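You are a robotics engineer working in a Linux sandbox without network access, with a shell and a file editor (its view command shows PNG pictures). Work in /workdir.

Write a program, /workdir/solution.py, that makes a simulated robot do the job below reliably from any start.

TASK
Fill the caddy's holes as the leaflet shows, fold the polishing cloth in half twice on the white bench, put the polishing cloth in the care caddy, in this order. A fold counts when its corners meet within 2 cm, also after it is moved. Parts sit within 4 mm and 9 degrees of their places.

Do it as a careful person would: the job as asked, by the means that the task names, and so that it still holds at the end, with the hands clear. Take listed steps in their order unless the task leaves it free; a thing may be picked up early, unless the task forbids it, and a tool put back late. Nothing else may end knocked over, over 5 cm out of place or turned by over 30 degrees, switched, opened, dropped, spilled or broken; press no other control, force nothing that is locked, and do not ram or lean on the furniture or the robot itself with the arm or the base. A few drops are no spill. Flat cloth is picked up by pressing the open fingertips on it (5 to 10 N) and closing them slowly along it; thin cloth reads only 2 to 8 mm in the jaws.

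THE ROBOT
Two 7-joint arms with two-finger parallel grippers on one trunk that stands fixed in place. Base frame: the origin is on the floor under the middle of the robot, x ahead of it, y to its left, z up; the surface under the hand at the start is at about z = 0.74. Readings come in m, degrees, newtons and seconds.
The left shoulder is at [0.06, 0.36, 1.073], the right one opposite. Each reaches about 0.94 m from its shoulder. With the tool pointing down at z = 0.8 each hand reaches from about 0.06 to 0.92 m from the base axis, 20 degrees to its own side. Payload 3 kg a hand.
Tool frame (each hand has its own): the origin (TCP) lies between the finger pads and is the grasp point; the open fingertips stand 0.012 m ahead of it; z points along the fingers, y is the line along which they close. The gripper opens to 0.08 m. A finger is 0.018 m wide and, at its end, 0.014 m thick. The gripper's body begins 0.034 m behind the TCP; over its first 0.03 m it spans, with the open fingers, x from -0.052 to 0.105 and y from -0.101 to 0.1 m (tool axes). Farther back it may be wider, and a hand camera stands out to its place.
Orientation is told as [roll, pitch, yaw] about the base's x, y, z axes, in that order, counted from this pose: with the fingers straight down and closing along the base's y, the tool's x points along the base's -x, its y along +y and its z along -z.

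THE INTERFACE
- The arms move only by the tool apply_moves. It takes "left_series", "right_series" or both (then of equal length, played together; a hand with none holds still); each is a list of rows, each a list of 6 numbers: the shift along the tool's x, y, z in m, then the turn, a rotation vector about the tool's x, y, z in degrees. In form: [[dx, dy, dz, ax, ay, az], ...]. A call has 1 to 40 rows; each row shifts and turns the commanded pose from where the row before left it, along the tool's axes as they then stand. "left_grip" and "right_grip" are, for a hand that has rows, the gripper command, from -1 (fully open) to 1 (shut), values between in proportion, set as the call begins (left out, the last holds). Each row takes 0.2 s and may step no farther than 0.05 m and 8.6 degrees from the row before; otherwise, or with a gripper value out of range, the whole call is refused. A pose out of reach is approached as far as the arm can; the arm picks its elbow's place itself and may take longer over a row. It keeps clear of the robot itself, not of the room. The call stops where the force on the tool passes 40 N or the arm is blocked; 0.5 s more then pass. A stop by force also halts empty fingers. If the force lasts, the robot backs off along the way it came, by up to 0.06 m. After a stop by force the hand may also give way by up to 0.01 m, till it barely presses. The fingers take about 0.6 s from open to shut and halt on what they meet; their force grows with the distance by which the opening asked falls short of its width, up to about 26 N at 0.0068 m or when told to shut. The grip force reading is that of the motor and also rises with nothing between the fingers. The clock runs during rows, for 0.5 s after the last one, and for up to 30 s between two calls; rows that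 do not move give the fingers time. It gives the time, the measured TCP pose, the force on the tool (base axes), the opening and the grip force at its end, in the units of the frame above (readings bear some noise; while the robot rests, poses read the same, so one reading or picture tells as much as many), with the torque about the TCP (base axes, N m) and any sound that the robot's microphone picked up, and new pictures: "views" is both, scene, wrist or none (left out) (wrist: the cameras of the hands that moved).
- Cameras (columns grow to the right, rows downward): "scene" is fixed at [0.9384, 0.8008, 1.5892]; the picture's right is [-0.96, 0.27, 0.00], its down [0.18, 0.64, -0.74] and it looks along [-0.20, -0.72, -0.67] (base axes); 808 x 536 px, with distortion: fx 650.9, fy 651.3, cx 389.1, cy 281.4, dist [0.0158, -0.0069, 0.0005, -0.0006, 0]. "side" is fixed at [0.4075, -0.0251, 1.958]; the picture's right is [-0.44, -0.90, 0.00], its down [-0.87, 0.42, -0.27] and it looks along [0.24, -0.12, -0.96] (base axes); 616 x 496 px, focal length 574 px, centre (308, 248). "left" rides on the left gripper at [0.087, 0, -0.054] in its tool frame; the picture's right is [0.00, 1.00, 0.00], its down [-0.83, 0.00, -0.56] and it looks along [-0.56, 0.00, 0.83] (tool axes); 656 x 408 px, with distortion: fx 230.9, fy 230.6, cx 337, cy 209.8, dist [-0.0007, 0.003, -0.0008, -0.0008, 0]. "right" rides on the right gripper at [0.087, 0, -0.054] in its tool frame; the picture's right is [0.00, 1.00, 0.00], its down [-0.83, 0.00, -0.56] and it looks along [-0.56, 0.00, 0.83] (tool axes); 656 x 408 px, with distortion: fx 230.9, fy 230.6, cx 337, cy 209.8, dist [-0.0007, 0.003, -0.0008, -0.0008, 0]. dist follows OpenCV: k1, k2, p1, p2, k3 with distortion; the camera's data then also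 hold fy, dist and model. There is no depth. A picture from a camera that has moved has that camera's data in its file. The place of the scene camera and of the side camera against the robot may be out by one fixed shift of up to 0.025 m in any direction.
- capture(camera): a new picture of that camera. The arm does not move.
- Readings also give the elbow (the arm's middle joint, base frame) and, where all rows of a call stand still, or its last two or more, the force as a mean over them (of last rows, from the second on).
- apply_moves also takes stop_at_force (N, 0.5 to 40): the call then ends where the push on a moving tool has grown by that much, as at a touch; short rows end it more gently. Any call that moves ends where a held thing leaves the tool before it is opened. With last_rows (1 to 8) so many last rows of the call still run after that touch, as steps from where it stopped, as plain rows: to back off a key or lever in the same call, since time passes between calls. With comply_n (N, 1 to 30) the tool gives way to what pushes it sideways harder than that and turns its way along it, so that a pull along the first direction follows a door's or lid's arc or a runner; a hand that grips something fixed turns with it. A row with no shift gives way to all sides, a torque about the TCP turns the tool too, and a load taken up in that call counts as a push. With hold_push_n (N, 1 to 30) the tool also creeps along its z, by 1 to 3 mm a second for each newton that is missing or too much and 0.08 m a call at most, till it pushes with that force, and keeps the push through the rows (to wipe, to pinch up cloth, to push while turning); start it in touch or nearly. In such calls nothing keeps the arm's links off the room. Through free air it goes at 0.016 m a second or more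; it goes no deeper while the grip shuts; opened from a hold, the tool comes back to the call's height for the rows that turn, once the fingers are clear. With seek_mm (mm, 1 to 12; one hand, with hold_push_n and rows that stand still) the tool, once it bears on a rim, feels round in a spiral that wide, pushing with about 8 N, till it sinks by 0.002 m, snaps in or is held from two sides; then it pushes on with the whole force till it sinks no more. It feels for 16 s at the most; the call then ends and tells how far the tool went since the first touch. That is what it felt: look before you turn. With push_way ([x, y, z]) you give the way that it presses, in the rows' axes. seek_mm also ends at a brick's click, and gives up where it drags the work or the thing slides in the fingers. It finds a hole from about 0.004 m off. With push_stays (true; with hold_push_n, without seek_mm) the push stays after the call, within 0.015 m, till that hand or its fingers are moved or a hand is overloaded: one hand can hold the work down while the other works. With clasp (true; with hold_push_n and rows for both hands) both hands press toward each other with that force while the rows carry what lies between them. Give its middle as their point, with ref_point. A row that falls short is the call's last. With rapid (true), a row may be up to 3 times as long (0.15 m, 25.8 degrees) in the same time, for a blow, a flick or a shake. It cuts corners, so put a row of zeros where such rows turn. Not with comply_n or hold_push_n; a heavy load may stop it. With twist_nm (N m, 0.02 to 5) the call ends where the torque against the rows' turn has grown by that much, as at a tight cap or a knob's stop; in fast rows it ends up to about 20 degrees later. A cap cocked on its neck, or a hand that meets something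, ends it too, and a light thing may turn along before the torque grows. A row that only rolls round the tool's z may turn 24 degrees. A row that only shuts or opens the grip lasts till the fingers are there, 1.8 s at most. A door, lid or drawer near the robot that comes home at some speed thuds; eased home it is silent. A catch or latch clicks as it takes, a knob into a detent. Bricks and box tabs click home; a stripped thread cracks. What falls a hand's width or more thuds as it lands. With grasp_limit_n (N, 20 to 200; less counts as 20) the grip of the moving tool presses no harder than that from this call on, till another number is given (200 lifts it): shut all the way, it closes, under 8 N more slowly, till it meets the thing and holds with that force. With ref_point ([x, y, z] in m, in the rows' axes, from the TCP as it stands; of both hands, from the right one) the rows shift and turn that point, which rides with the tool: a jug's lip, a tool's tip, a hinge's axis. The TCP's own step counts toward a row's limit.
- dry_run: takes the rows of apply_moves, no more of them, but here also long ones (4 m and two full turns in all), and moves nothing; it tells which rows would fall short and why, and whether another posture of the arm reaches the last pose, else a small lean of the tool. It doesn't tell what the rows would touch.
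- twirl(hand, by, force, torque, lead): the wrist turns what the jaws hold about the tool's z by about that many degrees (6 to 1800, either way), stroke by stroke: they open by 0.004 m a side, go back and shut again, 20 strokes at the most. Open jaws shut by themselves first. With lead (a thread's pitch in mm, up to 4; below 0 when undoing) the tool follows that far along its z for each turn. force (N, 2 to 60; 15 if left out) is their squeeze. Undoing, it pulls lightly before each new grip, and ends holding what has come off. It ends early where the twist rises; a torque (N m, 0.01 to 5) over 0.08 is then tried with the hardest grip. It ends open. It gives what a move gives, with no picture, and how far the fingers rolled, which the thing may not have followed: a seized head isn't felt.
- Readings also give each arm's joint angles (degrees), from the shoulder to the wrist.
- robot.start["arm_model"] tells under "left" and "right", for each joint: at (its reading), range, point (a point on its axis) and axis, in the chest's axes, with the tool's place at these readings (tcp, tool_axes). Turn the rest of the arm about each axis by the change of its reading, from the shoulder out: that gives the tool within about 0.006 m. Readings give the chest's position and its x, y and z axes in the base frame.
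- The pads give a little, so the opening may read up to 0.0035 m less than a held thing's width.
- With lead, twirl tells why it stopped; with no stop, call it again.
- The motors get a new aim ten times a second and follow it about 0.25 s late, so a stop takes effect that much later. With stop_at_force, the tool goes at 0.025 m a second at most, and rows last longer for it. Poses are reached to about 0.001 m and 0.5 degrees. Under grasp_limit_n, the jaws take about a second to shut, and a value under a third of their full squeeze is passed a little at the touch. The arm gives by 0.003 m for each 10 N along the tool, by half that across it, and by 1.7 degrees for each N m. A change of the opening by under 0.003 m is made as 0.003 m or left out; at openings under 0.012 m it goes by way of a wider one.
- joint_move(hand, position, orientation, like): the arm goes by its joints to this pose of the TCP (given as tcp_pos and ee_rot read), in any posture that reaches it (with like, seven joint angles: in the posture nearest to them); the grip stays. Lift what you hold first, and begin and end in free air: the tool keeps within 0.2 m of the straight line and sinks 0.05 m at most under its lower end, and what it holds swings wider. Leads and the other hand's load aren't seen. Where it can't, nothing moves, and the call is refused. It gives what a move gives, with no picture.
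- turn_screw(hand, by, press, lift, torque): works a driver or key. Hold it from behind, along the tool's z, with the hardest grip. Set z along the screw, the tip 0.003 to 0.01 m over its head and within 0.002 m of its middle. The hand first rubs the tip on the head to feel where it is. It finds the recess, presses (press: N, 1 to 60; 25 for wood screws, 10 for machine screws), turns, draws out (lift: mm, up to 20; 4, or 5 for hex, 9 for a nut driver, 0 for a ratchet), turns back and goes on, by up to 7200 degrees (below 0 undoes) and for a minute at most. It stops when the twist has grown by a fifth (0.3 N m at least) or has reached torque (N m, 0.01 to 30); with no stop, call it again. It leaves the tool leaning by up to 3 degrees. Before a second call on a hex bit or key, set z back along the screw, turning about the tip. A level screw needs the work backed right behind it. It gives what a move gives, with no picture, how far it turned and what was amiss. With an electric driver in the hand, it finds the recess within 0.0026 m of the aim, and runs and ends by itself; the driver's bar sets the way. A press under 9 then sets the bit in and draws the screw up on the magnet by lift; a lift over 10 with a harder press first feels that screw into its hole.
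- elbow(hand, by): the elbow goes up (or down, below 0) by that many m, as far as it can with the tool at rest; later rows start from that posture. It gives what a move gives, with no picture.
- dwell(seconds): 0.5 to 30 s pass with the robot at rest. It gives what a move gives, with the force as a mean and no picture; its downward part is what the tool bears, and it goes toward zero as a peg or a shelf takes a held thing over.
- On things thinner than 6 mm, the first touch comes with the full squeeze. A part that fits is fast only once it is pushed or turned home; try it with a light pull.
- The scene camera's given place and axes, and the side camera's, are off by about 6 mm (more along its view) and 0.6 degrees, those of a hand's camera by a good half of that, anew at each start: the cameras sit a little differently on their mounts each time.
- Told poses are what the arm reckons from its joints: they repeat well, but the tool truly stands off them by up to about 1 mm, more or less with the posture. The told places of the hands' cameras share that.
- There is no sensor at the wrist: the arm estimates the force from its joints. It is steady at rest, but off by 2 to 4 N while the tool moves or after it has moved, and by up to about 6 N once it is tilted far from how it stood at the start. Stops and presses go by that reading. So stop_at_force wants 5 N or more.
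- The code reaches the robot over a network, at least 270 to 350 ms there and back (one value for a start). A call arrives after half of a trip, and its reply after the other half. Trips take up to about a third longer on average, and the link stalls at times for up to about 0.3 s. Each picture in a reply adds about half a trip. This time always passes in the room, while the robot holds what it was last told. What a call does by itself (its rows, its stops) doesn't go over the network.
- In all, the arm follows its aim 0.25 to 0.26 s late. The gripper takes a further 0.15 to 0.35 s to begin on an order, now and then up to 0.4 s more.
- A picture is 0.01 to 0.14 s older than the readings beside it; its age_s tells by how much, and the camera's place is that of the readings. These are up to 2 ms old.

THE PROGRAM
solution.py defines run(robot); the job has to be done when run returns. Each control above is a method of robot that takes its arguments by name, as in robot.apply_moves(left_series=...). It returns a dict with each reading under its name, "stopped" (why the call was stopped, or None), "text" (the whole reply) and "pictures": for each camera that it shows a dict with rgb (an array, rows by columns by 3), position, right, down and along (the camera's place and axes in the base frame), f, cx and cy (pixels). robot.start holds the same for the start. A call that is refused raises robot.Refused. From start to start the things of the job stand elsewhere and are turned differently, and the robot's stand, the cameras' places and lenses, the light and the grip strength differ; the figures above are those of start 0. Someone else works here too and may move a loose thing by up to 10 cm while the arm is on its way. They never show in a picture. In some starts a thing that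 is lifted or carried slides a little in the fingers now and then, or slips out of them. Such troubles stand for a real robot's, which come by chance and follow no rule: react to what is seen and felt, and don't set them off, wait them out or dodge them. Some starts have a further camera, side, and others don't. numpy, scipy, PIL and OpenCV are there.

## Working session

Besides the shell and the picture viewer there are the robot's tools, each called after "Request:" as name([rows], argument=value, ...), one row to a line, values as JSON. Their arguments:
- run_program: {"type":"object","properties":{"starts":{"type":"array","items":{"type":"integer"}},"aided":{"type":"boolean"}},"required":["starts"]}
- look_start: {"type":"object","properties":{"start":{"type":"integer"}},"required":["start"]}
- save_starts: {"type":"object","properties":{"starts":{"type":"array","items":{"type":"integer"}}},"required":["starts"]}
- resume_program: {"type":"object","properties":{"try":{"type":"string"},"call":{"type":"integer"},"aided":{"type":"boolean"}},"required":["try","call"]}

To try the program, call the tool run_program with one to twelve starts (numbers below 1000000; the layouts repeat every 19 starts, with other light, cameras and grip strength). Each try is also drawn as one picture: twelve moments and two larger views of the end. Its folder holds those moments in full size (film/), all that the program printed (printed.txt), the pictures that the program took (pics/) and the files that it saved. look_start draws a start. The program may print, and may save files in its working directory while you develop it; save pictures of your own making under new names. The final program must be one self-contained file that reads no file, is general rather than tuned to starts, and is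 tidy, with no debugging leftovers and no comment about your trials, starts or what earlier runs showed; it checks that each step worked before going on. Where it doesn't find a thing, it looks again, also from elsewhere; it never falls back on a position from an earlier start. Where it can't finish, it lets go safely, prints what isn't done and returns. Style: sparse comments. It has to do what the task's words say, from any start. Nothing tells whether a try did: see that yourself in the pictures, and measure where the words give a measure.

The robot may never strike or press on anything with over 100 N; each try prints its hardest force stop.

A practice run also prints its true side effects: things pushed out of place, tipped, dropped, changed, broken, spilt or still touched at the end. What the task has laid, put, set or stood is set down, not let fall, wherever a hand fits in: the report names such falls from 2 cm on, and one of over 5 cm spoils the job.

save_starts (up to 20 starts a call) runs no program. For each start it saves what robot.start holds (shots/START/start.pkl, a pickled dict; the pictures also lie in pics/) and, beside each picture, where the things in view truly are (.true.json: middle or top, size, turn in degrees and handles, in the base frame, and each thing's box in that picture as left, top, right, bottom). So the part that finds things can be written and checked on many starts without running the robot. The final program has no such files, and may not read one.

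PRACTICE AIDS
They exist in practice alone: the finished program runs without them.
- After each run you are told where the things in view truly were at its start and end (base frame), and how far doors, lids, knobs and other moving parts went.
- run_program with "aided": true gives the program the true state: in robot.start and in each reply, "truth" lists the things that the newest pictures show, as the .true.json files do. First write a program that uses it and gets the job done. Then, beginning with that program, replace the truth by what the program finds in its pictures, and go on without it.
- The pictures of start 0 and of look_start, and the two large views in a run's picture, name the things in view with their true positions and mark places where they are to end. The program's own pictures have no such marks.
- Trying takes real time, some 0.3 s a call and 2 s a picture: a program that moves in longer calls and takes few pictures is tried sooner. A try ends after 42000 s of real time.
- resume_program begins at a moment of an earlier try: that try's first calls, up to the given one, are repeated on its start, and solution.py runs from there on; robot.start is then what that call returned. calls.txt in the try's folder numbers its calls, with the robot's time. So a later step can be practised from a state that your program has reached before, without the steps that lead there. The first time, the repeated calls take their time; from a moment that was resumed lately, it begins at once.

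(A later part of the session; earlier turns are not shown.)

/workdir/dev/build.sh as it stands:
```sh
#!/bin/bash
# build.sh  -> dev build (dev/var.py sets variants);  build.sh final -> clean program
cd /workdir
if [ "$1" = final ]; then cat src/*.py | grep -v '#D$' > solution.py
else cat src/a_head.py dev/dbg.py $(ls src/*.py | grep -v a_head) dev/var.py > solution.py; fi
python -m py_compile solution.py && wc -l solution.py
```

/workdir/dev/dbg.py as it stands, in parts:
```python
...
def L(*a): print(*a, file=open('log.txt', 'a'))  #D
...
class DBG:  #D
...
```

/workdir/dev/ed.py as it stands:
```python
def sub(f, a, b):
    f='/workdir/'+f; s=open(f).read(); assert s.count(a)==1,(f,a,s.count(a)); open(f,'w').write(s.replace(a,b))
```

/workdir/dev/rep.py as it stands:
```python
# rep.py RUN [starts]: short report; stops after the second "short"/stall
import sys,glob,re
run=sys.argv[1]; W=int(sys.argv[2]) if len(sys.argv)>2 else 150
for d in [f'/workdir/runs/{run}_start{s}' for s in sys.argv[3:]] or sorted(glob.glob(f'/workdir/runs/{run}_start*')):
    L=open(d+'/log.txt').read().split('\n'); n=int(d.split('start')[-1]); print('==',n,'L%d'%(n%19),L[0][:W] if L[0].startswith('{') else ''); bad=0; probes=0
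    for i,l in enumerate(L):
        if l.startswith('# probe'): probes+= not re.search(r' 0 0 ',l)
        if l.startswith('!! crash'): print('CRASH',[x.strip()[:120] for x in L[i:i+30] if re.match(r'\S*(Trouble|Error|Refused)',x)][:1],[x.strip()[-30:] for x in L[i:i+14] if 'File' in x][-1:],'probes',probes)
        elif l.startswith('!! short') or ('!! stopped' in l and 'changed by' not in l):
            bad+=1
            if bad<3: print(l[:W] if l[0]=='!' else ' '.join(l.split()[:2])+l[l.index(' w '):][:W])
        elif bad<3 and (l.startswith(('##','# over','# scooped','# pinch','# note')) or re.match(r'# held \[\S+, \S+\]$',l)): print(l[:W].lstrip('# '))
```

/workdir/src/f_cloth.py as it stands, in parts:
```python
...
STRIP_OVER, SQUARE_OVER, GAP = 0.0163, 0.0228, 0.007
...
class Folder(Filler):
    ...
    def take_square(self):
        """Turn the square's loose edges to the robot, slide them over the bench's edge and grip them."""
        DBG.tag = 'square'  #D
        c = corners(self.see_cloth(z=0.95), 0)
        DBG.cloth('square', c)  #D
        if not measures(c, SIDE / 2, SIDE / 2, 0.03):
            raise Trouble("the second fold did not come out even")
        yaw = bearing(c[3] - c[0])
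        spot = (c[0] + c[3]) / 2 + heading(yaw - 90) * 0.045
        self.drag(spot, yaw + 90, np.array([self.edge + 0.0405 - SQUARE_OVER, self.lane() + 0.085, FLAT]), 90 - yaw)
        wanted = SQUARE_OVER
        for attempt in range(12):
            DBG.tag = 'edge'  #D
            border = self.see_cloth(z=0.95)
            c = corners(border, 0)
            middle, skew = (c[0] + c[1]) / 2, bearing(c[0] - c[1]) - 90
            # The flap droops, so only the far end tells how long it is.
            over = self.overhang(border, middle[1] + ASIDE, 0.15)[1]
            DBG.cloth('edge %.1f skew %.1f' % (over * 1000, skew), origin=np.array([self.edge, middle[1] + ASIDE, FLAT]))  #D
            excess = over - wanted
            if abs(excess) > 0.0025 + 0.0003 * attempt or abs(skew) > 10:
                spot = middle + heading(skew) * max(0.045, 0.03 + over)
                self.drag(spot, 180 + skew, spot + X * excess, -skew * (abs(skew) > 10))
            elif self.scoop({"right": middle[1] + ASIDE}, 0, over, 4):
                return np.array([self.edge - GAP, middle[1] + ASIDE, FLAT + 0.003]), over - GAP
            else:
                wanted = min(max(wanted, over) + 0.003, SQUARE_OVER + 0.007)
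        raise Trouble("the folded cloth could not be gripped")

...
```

```bash
cd /workdir; grep -nE '^#|!!|heard|sound|nudge' runs/034_start1912/log.txt | grep -v '#   ' | cut -c1-210 | sed -n '1,70p'; python dev/rep.py 032 200 | grep -E '^==|^strip|^over|^square|^edge|^scooped \[[0-9., ]*\]$|^hung|^END|!!|note|lifted short' | grep -v 'left the tool' | cut -c1-130
```

```text
9:# locate yellow crayon ([11.9, -1.0, 26.0], 90) 1.0 0.4
17:# locate yellow crayon ([-1.0, -1.3, -2.0], 90) 0.0 0.65
23:# locate yellow crayon ([-7.8, -2.7, 26.0], 90) 1.0 0.37
29:# locate yellow crayon ([-0.4, -0.6, -2.2], 90) 0.0 0.56
35:# locate yellow crayon ([0.1, -0.3, -2.0], 90) 0.0 0.52
36:# seated 426 polish bottle ([-0.0, -2.3, 0.5], 0) 1.0 0
37:# seated 426 oil bottle ([-1.2, -0.2, 0.0], 0) 1.0 0
38:# seated 426 marker ([0.1, -1.2, 0.0], 0) 1.0 0
39:# seated 426 brush ([-0.3, -2.2, 0.1], 0) 1.0 0
40:# seated 426 red crayon ([-1.7, -0.2, 0.0], 0) 1.0 0
41:# plan yellow crayon right 88 roll -9 31.4 0.045 -0.151 [0.5382 0.0733 0.75  ]
42:# nudge yellow crayon right [0.9, 40.0, 0.0] [0.4, 20.0, 0.0] True [ 0.01  0.5  -0.87]
43:  nudge yellow crayon r [0.4879, -0.4279, 0.8636] [-0.2, -29.8, 88.7] F [1.5, -0.3, 2.5] w 0.0 434.6 J [5, 9, -21, 142, 46, 48, -142]  
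44:  nudge yellow crayon r [0.4868, -0.428, 0.7833] [0.3, -30.1, 88.5] F [0.5, 0.0, 1.6] w 0.0 438.8 J [4, 23, -19, 138, 58, 44, -154]  
45:  nudge yellow crayon r [0.487, -0.4269, 0.7805] [0.2, -30.1, 88.6] F [0.2, -0.3, 4.5] w 0.0 440.6 J [4, 23, -18, 138, 58, 44, -154]  
46:  nudge yellow crayon r [0.4873, -0.407, 0.7807] [0.3, -30.1, 88.5] F [-0.9, -0.6, 0.8] w 0.0 442.6 J [5, 23, -17, 139, 60, 43, -153]  
47:  nudge yellow crayon r [0.4859, -0.407, 0.8608] [0.1, -29.9, 88.9] F [0.5, -0.1, 2.9] w 0.0 444.3 J [7, 9, -20, 144, 47, 47, -141]  
48:  nudge yellow crayon r [0.4859, -0.407, 0.8608] [0.1, -30.0, 88.9] F [0.5, -0.1, 3.1] w 0.0797 445.9 J [7, 9, -20, 144, 47, 47, -142]  
54:# locate yellow crayon ([-0.5, -1.3, -1.6], 90) 0.0 0.59
60:# locate yellow crayon ([-0.1, -1.2, -1.9], 90) 0.0 0.55
61:# plan yellow crayon right 88 roll -9 44.0 0.025 -0.151 [0.5382 0.0733 0.75  ]
62:# nudge yellow crayon right [0.8, 20.0, 0.0] [0.8, 20.0, 0.0] True [ 0.02  0.5  -0.87]
63:  nudge yellow crayon r [0.4872, -0.4249, 0.864] [-0.1, -30.3, 87.7] F [-0.5, -0.5, 0.9] w 0.0 486.5 J [-2, 9, -14, 143, 45, 47, -141]  
64:  nudge yellow crayon r [0.4866, -0.4263, 0.7831] [0.2, -29.9, 87.7] F [0.3, 0.0, 2.5] w 0.0 490.6 J [-4, 22, -10, 139, 56, 41, -152]  
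65:  nudge yellow crayon r [0.4866, -0.4237, 0.7804] [0.2, -29.9, 87.7] F [1.2, -0.1, 2.5] w 0.0 492.5 J [-4, 22, -10, 139, 56, 41, -152]  
66:  nudge yellow crayon r [0.4871, -0.404, 0.7809] [0.2, -29.9, 87.7] F [-0.4, -1.2, 2.1] w 0.0 494.3 J [-3, 22, -9, 140, 58, 40, -151]  
67:  nudge yellow crayon r [0.4866, -0.404, 0.8607] [0.2, -29.8, 87.7] F [-0.8, 1.1, 2.7] w 0.0 496.0 J [-2, 8, -12, 144, 46, 45, -140]  
68:  nudge yellow crayon r [0.4867, -0.404, 0.8606] [0.2, -29.9, 87.7] F [-0.7, 0.9, 3.1] w 0.0799 497.7 J [-2, 8, -12, 144, 46, 45, -140]  
74:# locate yellow crayon ([0.3, -0.4, -2.0], 90) 0.0 0.65
80:# locate yellow crayon ([0.3, -0.6, -1.7], 90) 0.0 0.63
81:# plan yellow crayon right 88 roll 0 30.4 0.041 -0.151 [0.5382 0.0733 0.75  ]
83:# hover yellow crayon ([0.0, -0.0, -0.6], 90) 0.0 0.55
84:  down yellow crayon r [0.489, -0.3835, 0.7588] [-0.2, 2.2, -2.1] F [-1.0, 1.9, 3.3] w 0.0351 546.0 J [-3, 23, 0, 147, -1, 13, 0] !! stopped in row 7 (right hand): the force on the tool passed its limit at 4
89:# held (1.0, np.float64(0.0), 0, 0.47, 0.46) yellow crayon ([0.3, -0.0, -0.2], 90) -0.0 0
92:  in r [0.5535, 0.048, 0.7539] [0.1, 2.0, -60.2] F [-0.8, 1.1, 3.9] w 0.0184 563.6 J [40, 44, 0, 104, 4, 31, 96] !! stopped in row 11 (right hand): the force on the tool changed by as much as was asked; the 
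93:# probe 0 0 0.6
101:# locate yellow crayon ([0.8, -0.9, -0.0], 90) 0.0 0.84
107:# locate yellow crayon ([0.7, -0.8, -0.2], 90) 0.0 0.82
108:# plan yellow crayon right -78 roll 0 51.2 0.049 0.043 [ 0.5678 -0.4275  0.748 ]
110:# hover yellow crayon ([1.1, -1.3, 1.3], 90) 0.0 0.61
114:# spot [-60.0, -75.0, 60.0] 2
116:# held (0.0, np.float64(1.1), 0, 0.35, 0.32) yellow crayon ([-0.8, -0.5, -0.5], 0) 1.0 0
117:# hole yellow crayon [0.5, 0.7]
120:  in r [0.5721, -0.4332, 0.7984] [-0.4, 78.0, -62.9] F [-1.6, -1.6, 1.9] w 0.0184 633.5 J [-14, 60, -14, 81, 48, 114, 20] !! stopped in row 15 (right hand): the force on the tool changed by as much as was a
121:# probe 0 0 -0.6
124:# seated 637 yellow crayon ([-1.0, -0.8, 0.0], 0) 1.0 0
128:# place filled caddy ([1.0, 1.2], np.float64(-0.3)) 0.79
129:# place filled holder ([0.5, -1.0], np.float64(-0.7)) 0.86
132:## clock 656.2
== 1900 L0 {}
strip near [[3,0,-1],[-4,-8,-6]] far [[1,0,-1],[-8,-8,-1]] over [13,20] seen [[-13,-152],[300,-151],[305,1]] 144
over [18.8, 17.8] skew 0.1 edge err 0.1
scooped [2.1, 2.1]
square [[3,13,0],[4,7,2],[0,4,3],[0,0,0]] 0.76 0.27 D 13
edge 19.7 skew -0.1 [[-25,47,-10],[-20,49,-4],[-18,45,-2],[-13,45,-5]] 0.761 0.27 D 13
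edge 24.4 skew -0.2 [[-28,47,-13],[-24,48,-7],[-22,44,-4],[-16,44,-8]] 0.761 0.27 D 13
scooped [3.4]
hung [[0,4,317],[7,5,314],[10,1,315],[0,0,302]] 1.058 0.1 D 16
END [-83.6, -76.6] [72.5, 81.7] 0 [[-12,4,6],[-2,7,7],[-2,0,9],[0,0,6]] 0.762 0.27 D 13
== 1901 L1 {'FAIL': {4: 2}}
strip near [[2,0,-1],[-4,-8,-6]] far [[1,1,-1],[-10,-7,-1]] over [11,17] seen [[-13,-153],[299,-153],[305,-1]] 129
over [17.8, 17.8] skew -0.0 edge err 2.7
scooped [2.2, 2.2]
square [[3,15,0],[6,11,1],[1,5,3],[0,0,0]] 0.76 0.27 D 15
edge 19.8 skew -0.4 [[-27,48,-7],[-24,50,-3],[-19,45,-1],[-13,45,-3]] 0.76 0.27 D 15
edge 23.6 skew -2.1 [[-28,48,-15],[-26,51,-10],[-22,45,-6],[-16,45,-7]] 0.76 0.27 D 15
scooped [3.2]
note retry exercised 4
edge 28.2 skew -3.6 [[-28,46,-15],[-27,48,-11],[-25,43,-7],[-16,42,-9]] 0.76 0.27 D 14
scooped [5.5]
hung [[-10,4,299],[-7,0,305],[2,8,316],[0,0,289]] 1.062 0.11 D 28
END [-85.1, -73.3] [71.7, 81.7] -180 [[-8,-8,6],[-7,-11,14],[-1,-8,21],[0,0,6]] 0.767 0.26 D 17
== 1902 L2 {}
strip near [[2,0,-1],[-3,-7,-6]] far [[1,1,-1],[-7,-8,-1]] over [12,17] seen [[-12,-152],[300,-150],[305,1]] 149
over [17.8, 17.8] skew 0.3 edge err 2.0
scooped [2.2, 2.2]
square [[3,14,0],[3,9,2],[-3,5,3],[0,0,0]] 0.76 0.27 D 14
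edge 22.6 skew -1.5 [[-26,49,-9],[-23,49,-4],[-20,43,-2],[-13,47,-4]] 0.761 0.27 D 14
scooped [3.8]
hung [[6,-4,316],[2,-14,315],[-3,-18,315],[0,0,302]] 1.058 0.09 D 22
END [-88.1, -73.8] [65.3, 79.2] 0 [[9,10,6],[8,4,7],[0,2,9],[0,0,6]] 0.76 0.27 D 13
== 1903 L3 {'FAIL': {2: 2}}
strip near [[2,1,-1],[-3,-7,-5]] far [[1,1,-1],[-9,-7,-1]] over [10,15] seen [[-12,-153],[299,-151],[304,0]] 163
over [14.8, 14.8] skew 0.2 edge err 0.6
scooped [2.4, 2.0]
note retry exercised 2
strip near [[5,-1,1],[3,-6,-1]] far [[1,1,-1],[-8,-7,-1]] over [15,17] seen [[-14,-154],[296,-155],[304,-4]] 160
over [19.4, 23.4] skew -0.4 edge err 0.6
scooped [2.2, 2.4]
square [[1,17,0],[2,13,1],[-5,11,3],[0,0,0]] 0.761 0.27 D 17
edge 20.2 skew 0.1 [[-27,47,-8],[-23,48,-4],[-21,40,-2],[-10,47,-3]] 0.76 0.27 D 18
edge 21.6 skew -0.9 [[-27,47,-10],[-24,48,-6],[-22,41,-4],[-11,47,-4]] 0.76 0.27 D 17
scooped [3.4]
hung [[-8,16,316],[-11,17,313],[-5,21,314],[0,0,297]] 1.057 0.1 D 27
END [-80.0, -72.9] [74.1, 82.1] -180 [[0,-12,6],[-4,-6,8],[4,-4,10],[0,0,6]] 0.769 0.27 D 12
== 1905 L5 {'FAIL': {4: 2}}
strip near [[-2,2,-1],[-10,-12,-6]] far [[0,1,-1],[-11,-9,-1]] over [12,20] seen [[-18,-150],[295,-151],[301,0]] 157
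over [18.8, 18.8] skew -0.1 edge err 1.4
scooped [2.5, 2.2]
square [[-4,18,0],[1,9,1],[-9,5,3],[0,0,0]] 0.766 0.26 D 18
edge 21.1 skew 0.7 [[-28,44,-7],[-19,49,-3],[-18,36,-1],[-10,47,-3]] 0.763 0.27 D 19
scooped [3.1]
note retry exercised 4
edge 24.5 skew -5.9 [[-26,42,-11],[-18,47,-4],[-20,34,-3],[-10,43,-3]] 0.761 0.27 D 18
scooped [2.8]
edge 23.3 skew -6.1 [[-25,45,-6],[-16,49,-2],[-18,36,-1],[-8,45,-2]] 0.761 0.27 D 17
edge 28.3 skew -7.1 [[-26,43,-19],[-21,47,-9],[-23,34,-9],[-13,43,-7]] 0.761 0.27 D 18
scooped [4.5]
hung [[6,-5,300],[10,-21,330],[-10,-29,332],[0,0,290]] 1.073 0.09 D 52
END [-79.8, -84.5] [83.6, 90.7] 0 [[1,9,8],[-4,14,15],[-17,9,26],[0,0,6]] 0.775 0.24 D 28
== 1906 L6 {}
strip near [[2,3,0],[-3,-4,-6]] far [[1,1,-1],[-7,-8,-1]] over [10,15] seen [[-13,-151],[299,-152],[304,1]] 93
over [14.8, 16.8] skew -0.0 edge err 1.8
scooped [2.2, 2.2]
square [[5,10,1],[8,6,1],[5,2,3],[0,0,0]] 0.758 0.27 D 11
edge 22.6 skew 0.3 [[-26,48,-7],[-25,49,-3],[-20,47,-1],[-17,42,-7]] 0.758 0.27 D 11
scooped [4.0]
hung [[-1,7,313],[11,9,314],[15,6,312],[0,0,301]] 1.056 0.09 D 20
END [-83.0, -73.4] [78.1, 80.5] -180 [[-8,5,7],[-4,7,8],[-1,4,9],[0,0,6]] 0.762 0.27 D 9
== 1908 L8 {}
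!! short hoist [([-0.0, -0.5, -2.3], 0), ([-0.8, -1.4, -5.3], 0)]
strip near [[3,1,-1],[-3,-7,-6]] far [[1,1,-1],[-8,-9,-1]] over [10,16] seen [[-11,-152],[301,-151],[306,0]] 238
over [16.8, 16.8] skew -0.0 edge err 1.7
scooped [2.4, 2.4]
square [[7,9,1],[7,4,2],[4,0,3],[0,0,0]] 0.757 0.28 D 11
edge 22.9 skew 1.1 [[-29,50,-8],[-25,49,-3],[-22,47,0],[-19,44,-8]] 0.757 0.27 D 12
scooped [3.9]
hung [[-5,10,314],[0,18,314],[5,23,312],[0,0,302]] 1.056 0.1 D 26
END [-80.8, -75.9] [76.5, 82.3] -180 [[-9,-5,6],[-9,0,8],[-4,1,9],[0,0,6]] 0.762 0.27 D 10
== 1910 L10 {}
strip near [[3,2,-1],[-4,-6,-6]] far [[1,0,-1],[-10,-8,-1]] over [10,17] seen [[-12,-150],[300,-149],[305,3]] 103
over [17.8, 17.8] skew 0.3 edge err 2.7
scooped [2.2, 2.2]
square [[8,8,1],[5,5,2],[3,0,3],[0,0,0]] 0.757 0.27 D 11
edge 23.5 skew 0.4 [[-27,52,-6],[-25,48,-3],[-21,46,-1],[-19,44,-7]] 0.756 0.27 D 11
scooped [3.3]
hung [[11,-2,314],[6,-13,314],[3,-15,314],[0,0,302]] 1.057 0.1 D 19
END [-86.0, -78.0] [68.3, 87.0] 0 [[9,9,6],[10,0,8],[5,-2,9],[0,0,6]] 0.771 0.26 D 13
== 1912 L12 {}
== 1913 L13 {'FAIL': {4: 2}}
!! short hoist [([-0.6, 0.7, -4.0], 0), ([1.3, -0.1, -5.3], 0)]
strip near [[2,0,0],[-2,-6,-6]] far [[2,0,-1],[-8,-9,-1]] over [11,15] seen [[-13,-151],[299,-152],[304,-1]] 179
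over [14.8, 17.8] skew -0.2 edge err 0.9
scooped [2.2, 2.2]
square [[7,10,1],[5,5,2],[3,2,3],[0,0,0]] 0.757 0.27 D 12
edge 23.0 skew 0.7 [[-28,50,-8],[-24,48,-2],[-22,46,-1],[-18,44,-8]] 0.758 0.27 D 12
scooped [3.4]
note retry exercised 4
edge 26.5 skew -3.5 [[-25,45,-8],[-21,45,-2],[-21,41,-2],[-13,37,-13]] 0.756 0.26 D 16
scooped [3.4]
hung [[-8,3,318],[-4,14,313],[-2,14,316],[0,0,306]] 1.059 0.1 D 17
END [-88.4, -77.4] [63.9, 75.6] -180 [[-6,-7,6],[-7,0,8],[-1,-2,9],[0,0,6]] 0.761 0.27 D 9
== 1915 L15 {'FAIL': {2: 2}}
strip near [[2,1,-1],[-6,-9,-3]] far [[0,-1,-1],[-10,-10,-1]] over [6,14] seen [[-15,-149],[298,-151],[305,1]] 199
over [17.8, 16.8] skew -0.1 edge err 4.0
scooped [2.2, 2.2]
note retry exercised 2
strip near [[2,-1,0],[-5,-11,-5]] far [[1,0,-1],[-7,-9,-1]] over [14,21] seen [[-16,-152],[295,-155],[303,-4]] 201
over [23.3, 25.3] skew -0.7 edge err 4.0
strip near [[2,1,-1],[-5,-9,-4]] far [[1,-1,-1],[-8,-9,-1]] over [9,16] seen [[-15,-150],[296,-153],[304,-2]] 204
over [19.6, 21.6] skew -0.5 edge err 4.0
scooped [2.2, 2.2]
square [[3,15,0],[0,14,1],[-5,11,2],[0,0,0]] 0.76 0.27 D 15
edge 21.8 skew 2.4 [[-28,48,-7],[-27,45,-4],[-25,40,-1],[-14,46,-3]] 0.76 0.27 D 15
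scooped [3.6]
hung [[-5,4,319],[-3,22,320],[1,25,320],[0,0,302]] 1.062 0.09 D 31
END [-77.2, -73.0] [79.9, 83.0] -180 [[-2,-11,6],[-2,-9,8],[5,-6,12],[0,0,6]] 0.763 0.26 D 11
== 1918 L18 {}
!! short hover yellow crayon [([-0.8, 0.8, -35.6], 1)]
!! short hover yellow crayon [([168.7, 20.8, -131.9], 46)]
```

```bash
cd /workdir; PYTHONPATH=dev python - <<'E'
from ed import sub
f='src/f_cloth.py'
sub(f,"self.edge + 0.0405 - SQUARE_OVER","self.edge + 0.04 - SQUARE_OVER")
sub(f,"wanted = min(max(wanted, over) + 0.003, SQUARE_OVER + 0.007)","wanted = min(wanted + 0.001, SQUARE_OVER + 0.003)")
E
cat > dev/var.py <<'E'


PARTS, CLOTH, DROP, FAIL = True, True, {}, {}
VAR = [{}]
E
grep -n 'yellow' runs/032_start1908/log.txt | cut -c1-170 | head -24; echo; grep -n 'oil' -A1 runs/032_start1902/log.txt | grep -E '#' | cut -c1-150; grep -n 'probe\|hole oil' runs/032_start1902/log.txt | head -9
```

```text
14:#   up yellow crayon ([233.8, -457.3, 6.0], 0) 1.0 0.36
15:#   askew yellow crayon ([271.0, -396.8, 4.6], 0) 0.91 0.4
16:# locate yellow crayon ([233.8, -457.3, 6.0], 0) 1.0 0.36
22:# locate yellow crayon ([3.0, -4.7, 0.0], 0) 1.0 0.76
108:# plan yellow crayon right 0 roll 0 51.0 0.049 0.044 [ 0.6859 -0.3146  0.748 ]
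109:  hover yellow crayon r [0.4466, 0.1547, 0.8946] [-0.1, 0.1, 48.0] F [0.1, 0.0, -0.8] w 0.0351 222.6 J [47, 29, 7, 106, -5, 46, 8]  
110:# hover yellow crayon ([0.1, 0.2, 0.0], 0) 1.0 0.65
111:  search yellow crayon r [0.416, 0.1952, 0.9798] [0.2, 5.1, -49.7] F [-0.3, -0.5, -1.5] w 0.0801 228.0 J [60, 24, -4, 100, 8, 55, 101]  
112:  search yellow crayon r [0.4099, 0.1239, 0.9804] [0.0, 4.9, 40.1] F [-0.2, -0.1, -1.1] w 0.0801 232.2 J [48, 16, 6, 110, -1, 59, 14]  
113:  search yellow crayon r [0.4803, 0.118, 0.9797] [0.5, 5.1, 130.1] F [0.1, -1.1, -1.5] w 0.0801 236.4 J [39, 21, 12, 103, -11, 57, -74]  
114:# locate yellow crayon ([-0.1, -0.4, 0.0], 0) 1.0 0.79
115:# plan yellow crayon right 0 roll 0 51.0 0.049 0.044 [ 0.6859 -0.3146  0.748 ]
116:  hover yellow crayon r [0.4453, 0.1606, 0.895] [-0.1, -0.2, 108.4] F [-1.0, -0.8, 0.3] w 0.0354 242.6 J [43, 30, 11, 105, -7, 46, -50]  
117:# hover yellow crayon ([-0.5, 0.0, 0.0], 0) 1.0 0.63
118:  down yellow crayon r [0.4447, 0.1613, 0.7916] [-0.1, -0.2, 108.4] F [0.1, -0.7, -0.8] w 0.0354 247.8 J [46, 41, 8, 104, -9, 36, -49]  
119:  down yellow crayon r [0.4447, 0.1613, 0.7918] [0.0, 0.3, 108.4] F [-0.2, -0.9, -0.4] w 0.0198 249.2 J [46, 41, 8, 104, -9, 37, -49]  
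120:  carry yellow crayon r [0.4444, 0.1612, 0.8261] [0.1, 0.3, 108.4] F [-1.2, -0.3, -1.7] w 0.0198 250.6 J [45, 37, 9, 104, -8, 40, -49]  
122:  carry yellow crayon r [0.6269, -0.2548, 0.8573] [-0.3, -0.3, 79.4] F [0.7, -1.3, -1.7] w 0.0198 256.7 J [14, 23, -3, 122, 2, 35, -71]  
123:# held (0.0, np.float64(0.0), 0, 0.33, 0.33) yellow crayon ([-0.0, 0.3, 1.3], 1) 1.0 0
124:# hole yellow crayon [1.6, 1.1]
129:  up yellow crayon r [0.6863, -0.3133, 0.7997] [0.1, 0.1, 79.3] F [0.3, 0.5, -0.4] w 0.0348 266.0 J [7, 37, -3, 109, 3, 35, -77]  
130:  up yellow crayon r [0.6856, -0.3132, 0.9103] [0.1, 0.2, 79.3] F [-0.8, -0.3, -0.8] w 0.0348 267.9 J [7, 25, -3, 110, 2, 46, -76]  
131:# seated 268 yellow crayon ([-0.2, -0.4, 0.0], 0) 1.0 0

10:# locate oil bottle ([0.1, 0.3, 0.0], 0) 1.0 0.74
11-# locate marker ([0.4, -0.2, 0.0], 0) 1.0 0.67
32:# plan oil bottle right 12 roll 0 96.8 0.049 0.049 [ 0.6684 -0.2145  0.748 ]
34:# hover oil bottle ([0.1, 0.6, 0.0], 0) 1.0 0.55
38-# spot [-75.0, -30.0, 60.0] 2
40:# held (1.0, np.float64(0.0), 0, 0.37, 0.34) oil bottle ([-1.1, 0.8, -1.0], 1) 1.0 0
41:# hole oil bottle [0.6, -0.1]
68:# seated 116 oil bottle ([0.1, -0.3, 0.0], 0) 1.0 0
69-# plan marker right 12 roll 0 81.8 0.049 0.047 [ 0.6694 -0.2563  0.748 ]
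28:# probe 0 0 0.7
41:# hole oil bottle [0.6, -0.1]
45:# probe 0 0 26.6
49:# probe 2.5 0 26.8
53:# probe -2.5 0 26.8
57:# probe 5 0 28.5
61:# probe -5 0 28.6
65:# probe 0 2.5 0.7
82:# probe 0 0 -0.8
```

```bash
cd /workdir; cat > dev/var.py <<'E'


PARTS, CLOTH, DROP, FAIL = True, True, {}, {}
VAR = [dict(MOVE=('part', 'polish bottle', (-0.06, 0.07)), CLOTH=False), dict(MOVE=('part', 'yellow crayon', (0.03, 0.09)), CLOTH=False),
       dict(MOVE=('holder', 'marker', (0.02, 0.08)), CLOTH=False), dict(MOVE=('caddy', 'polish bottle', (0.04, -0.08, 0)), CLOTH=False),
       dict(MOVE=('caddy', 'red crayon', (-0.05, -0.05, 0)), CLOTH=False), dict(MOVE=('tray', '', (-0.05, -0.06, 0))),
       dict(MOVE=('cloth', 'flat', (0.04, 0.07))), dict(MOVE=('cloth', 'flat', (-0.02, -0.015))), dict(MOVE=('cloth', 'strip', (0.0, 0.05))),
       dict(MOVE=('cloth', 'edge', (0.0, -0.05))), dict(MOVE=('caddy', 'marker', (0.02, 0.03, 0)), CLOTH=False),
       dict(MOVE=('caddy', 'yellow crayon', (0.03, -0.03, 12)), CLOTH=False)]
_begin = DBG.begin
def _b(job, steps):
    steps = _begin(job, steps); kind, key, by = MOVE; todo = [1]
    def once(): return bool(todo) and todo.pop() and (L('# note belief shifted', MOVE) or True)
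    plan, carry, see, square = job.plan, job.carry, job.see_cloth, job.take_square
    def plan2(name, home):
        if kind in ('part', 'holder') and name == key and once():
            for n in [name] + ['brush'] * (kind == 'holder'): job.parts[n] = job.parts[n][0] + [*by, 0], Z
            if kind == 'holder': job.holder = job.holder + [*by, 0]
        return plan(name, home)
    def carry2(hand, name, *a):
        if kind == 'caddy' and name == key and once(): job.caddy = job.caddy + by
        return carry(hand, name, *a)
    def see2(*a, **k):
        b = see(*a, **k)
        if kind == 'cloth' and DBG.tag == key and once(): job.cloth = job.cloth + [*by, 0]; return b + [*by, 0]
        return b
    def square2():
        r = square()
        if kind == 'tray' and once(): job.caddy = job.caddy + by
        return r
    job.plan, job.carry, job.see_cloth, job.take_square = plan2, carry2, see2, square2
    return steps
DBG.begin = _b
E
dev/build.sh; python -c "print([(s,s%19,s%12) for s in range(2004,2016)])"
```

```text
1608 solution.py
[(2004, 9, 0), (2005, 10, 1), (2006, 11, 2), (2007, 12, 3), (2008, 13, 4), (2009, 14, 5), (2010, 15, 6), (2011, 16, 7), (2012, 17, 8), (2013, 18, 9), (2014, 0, 10), (2015, 1, 11)]
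```

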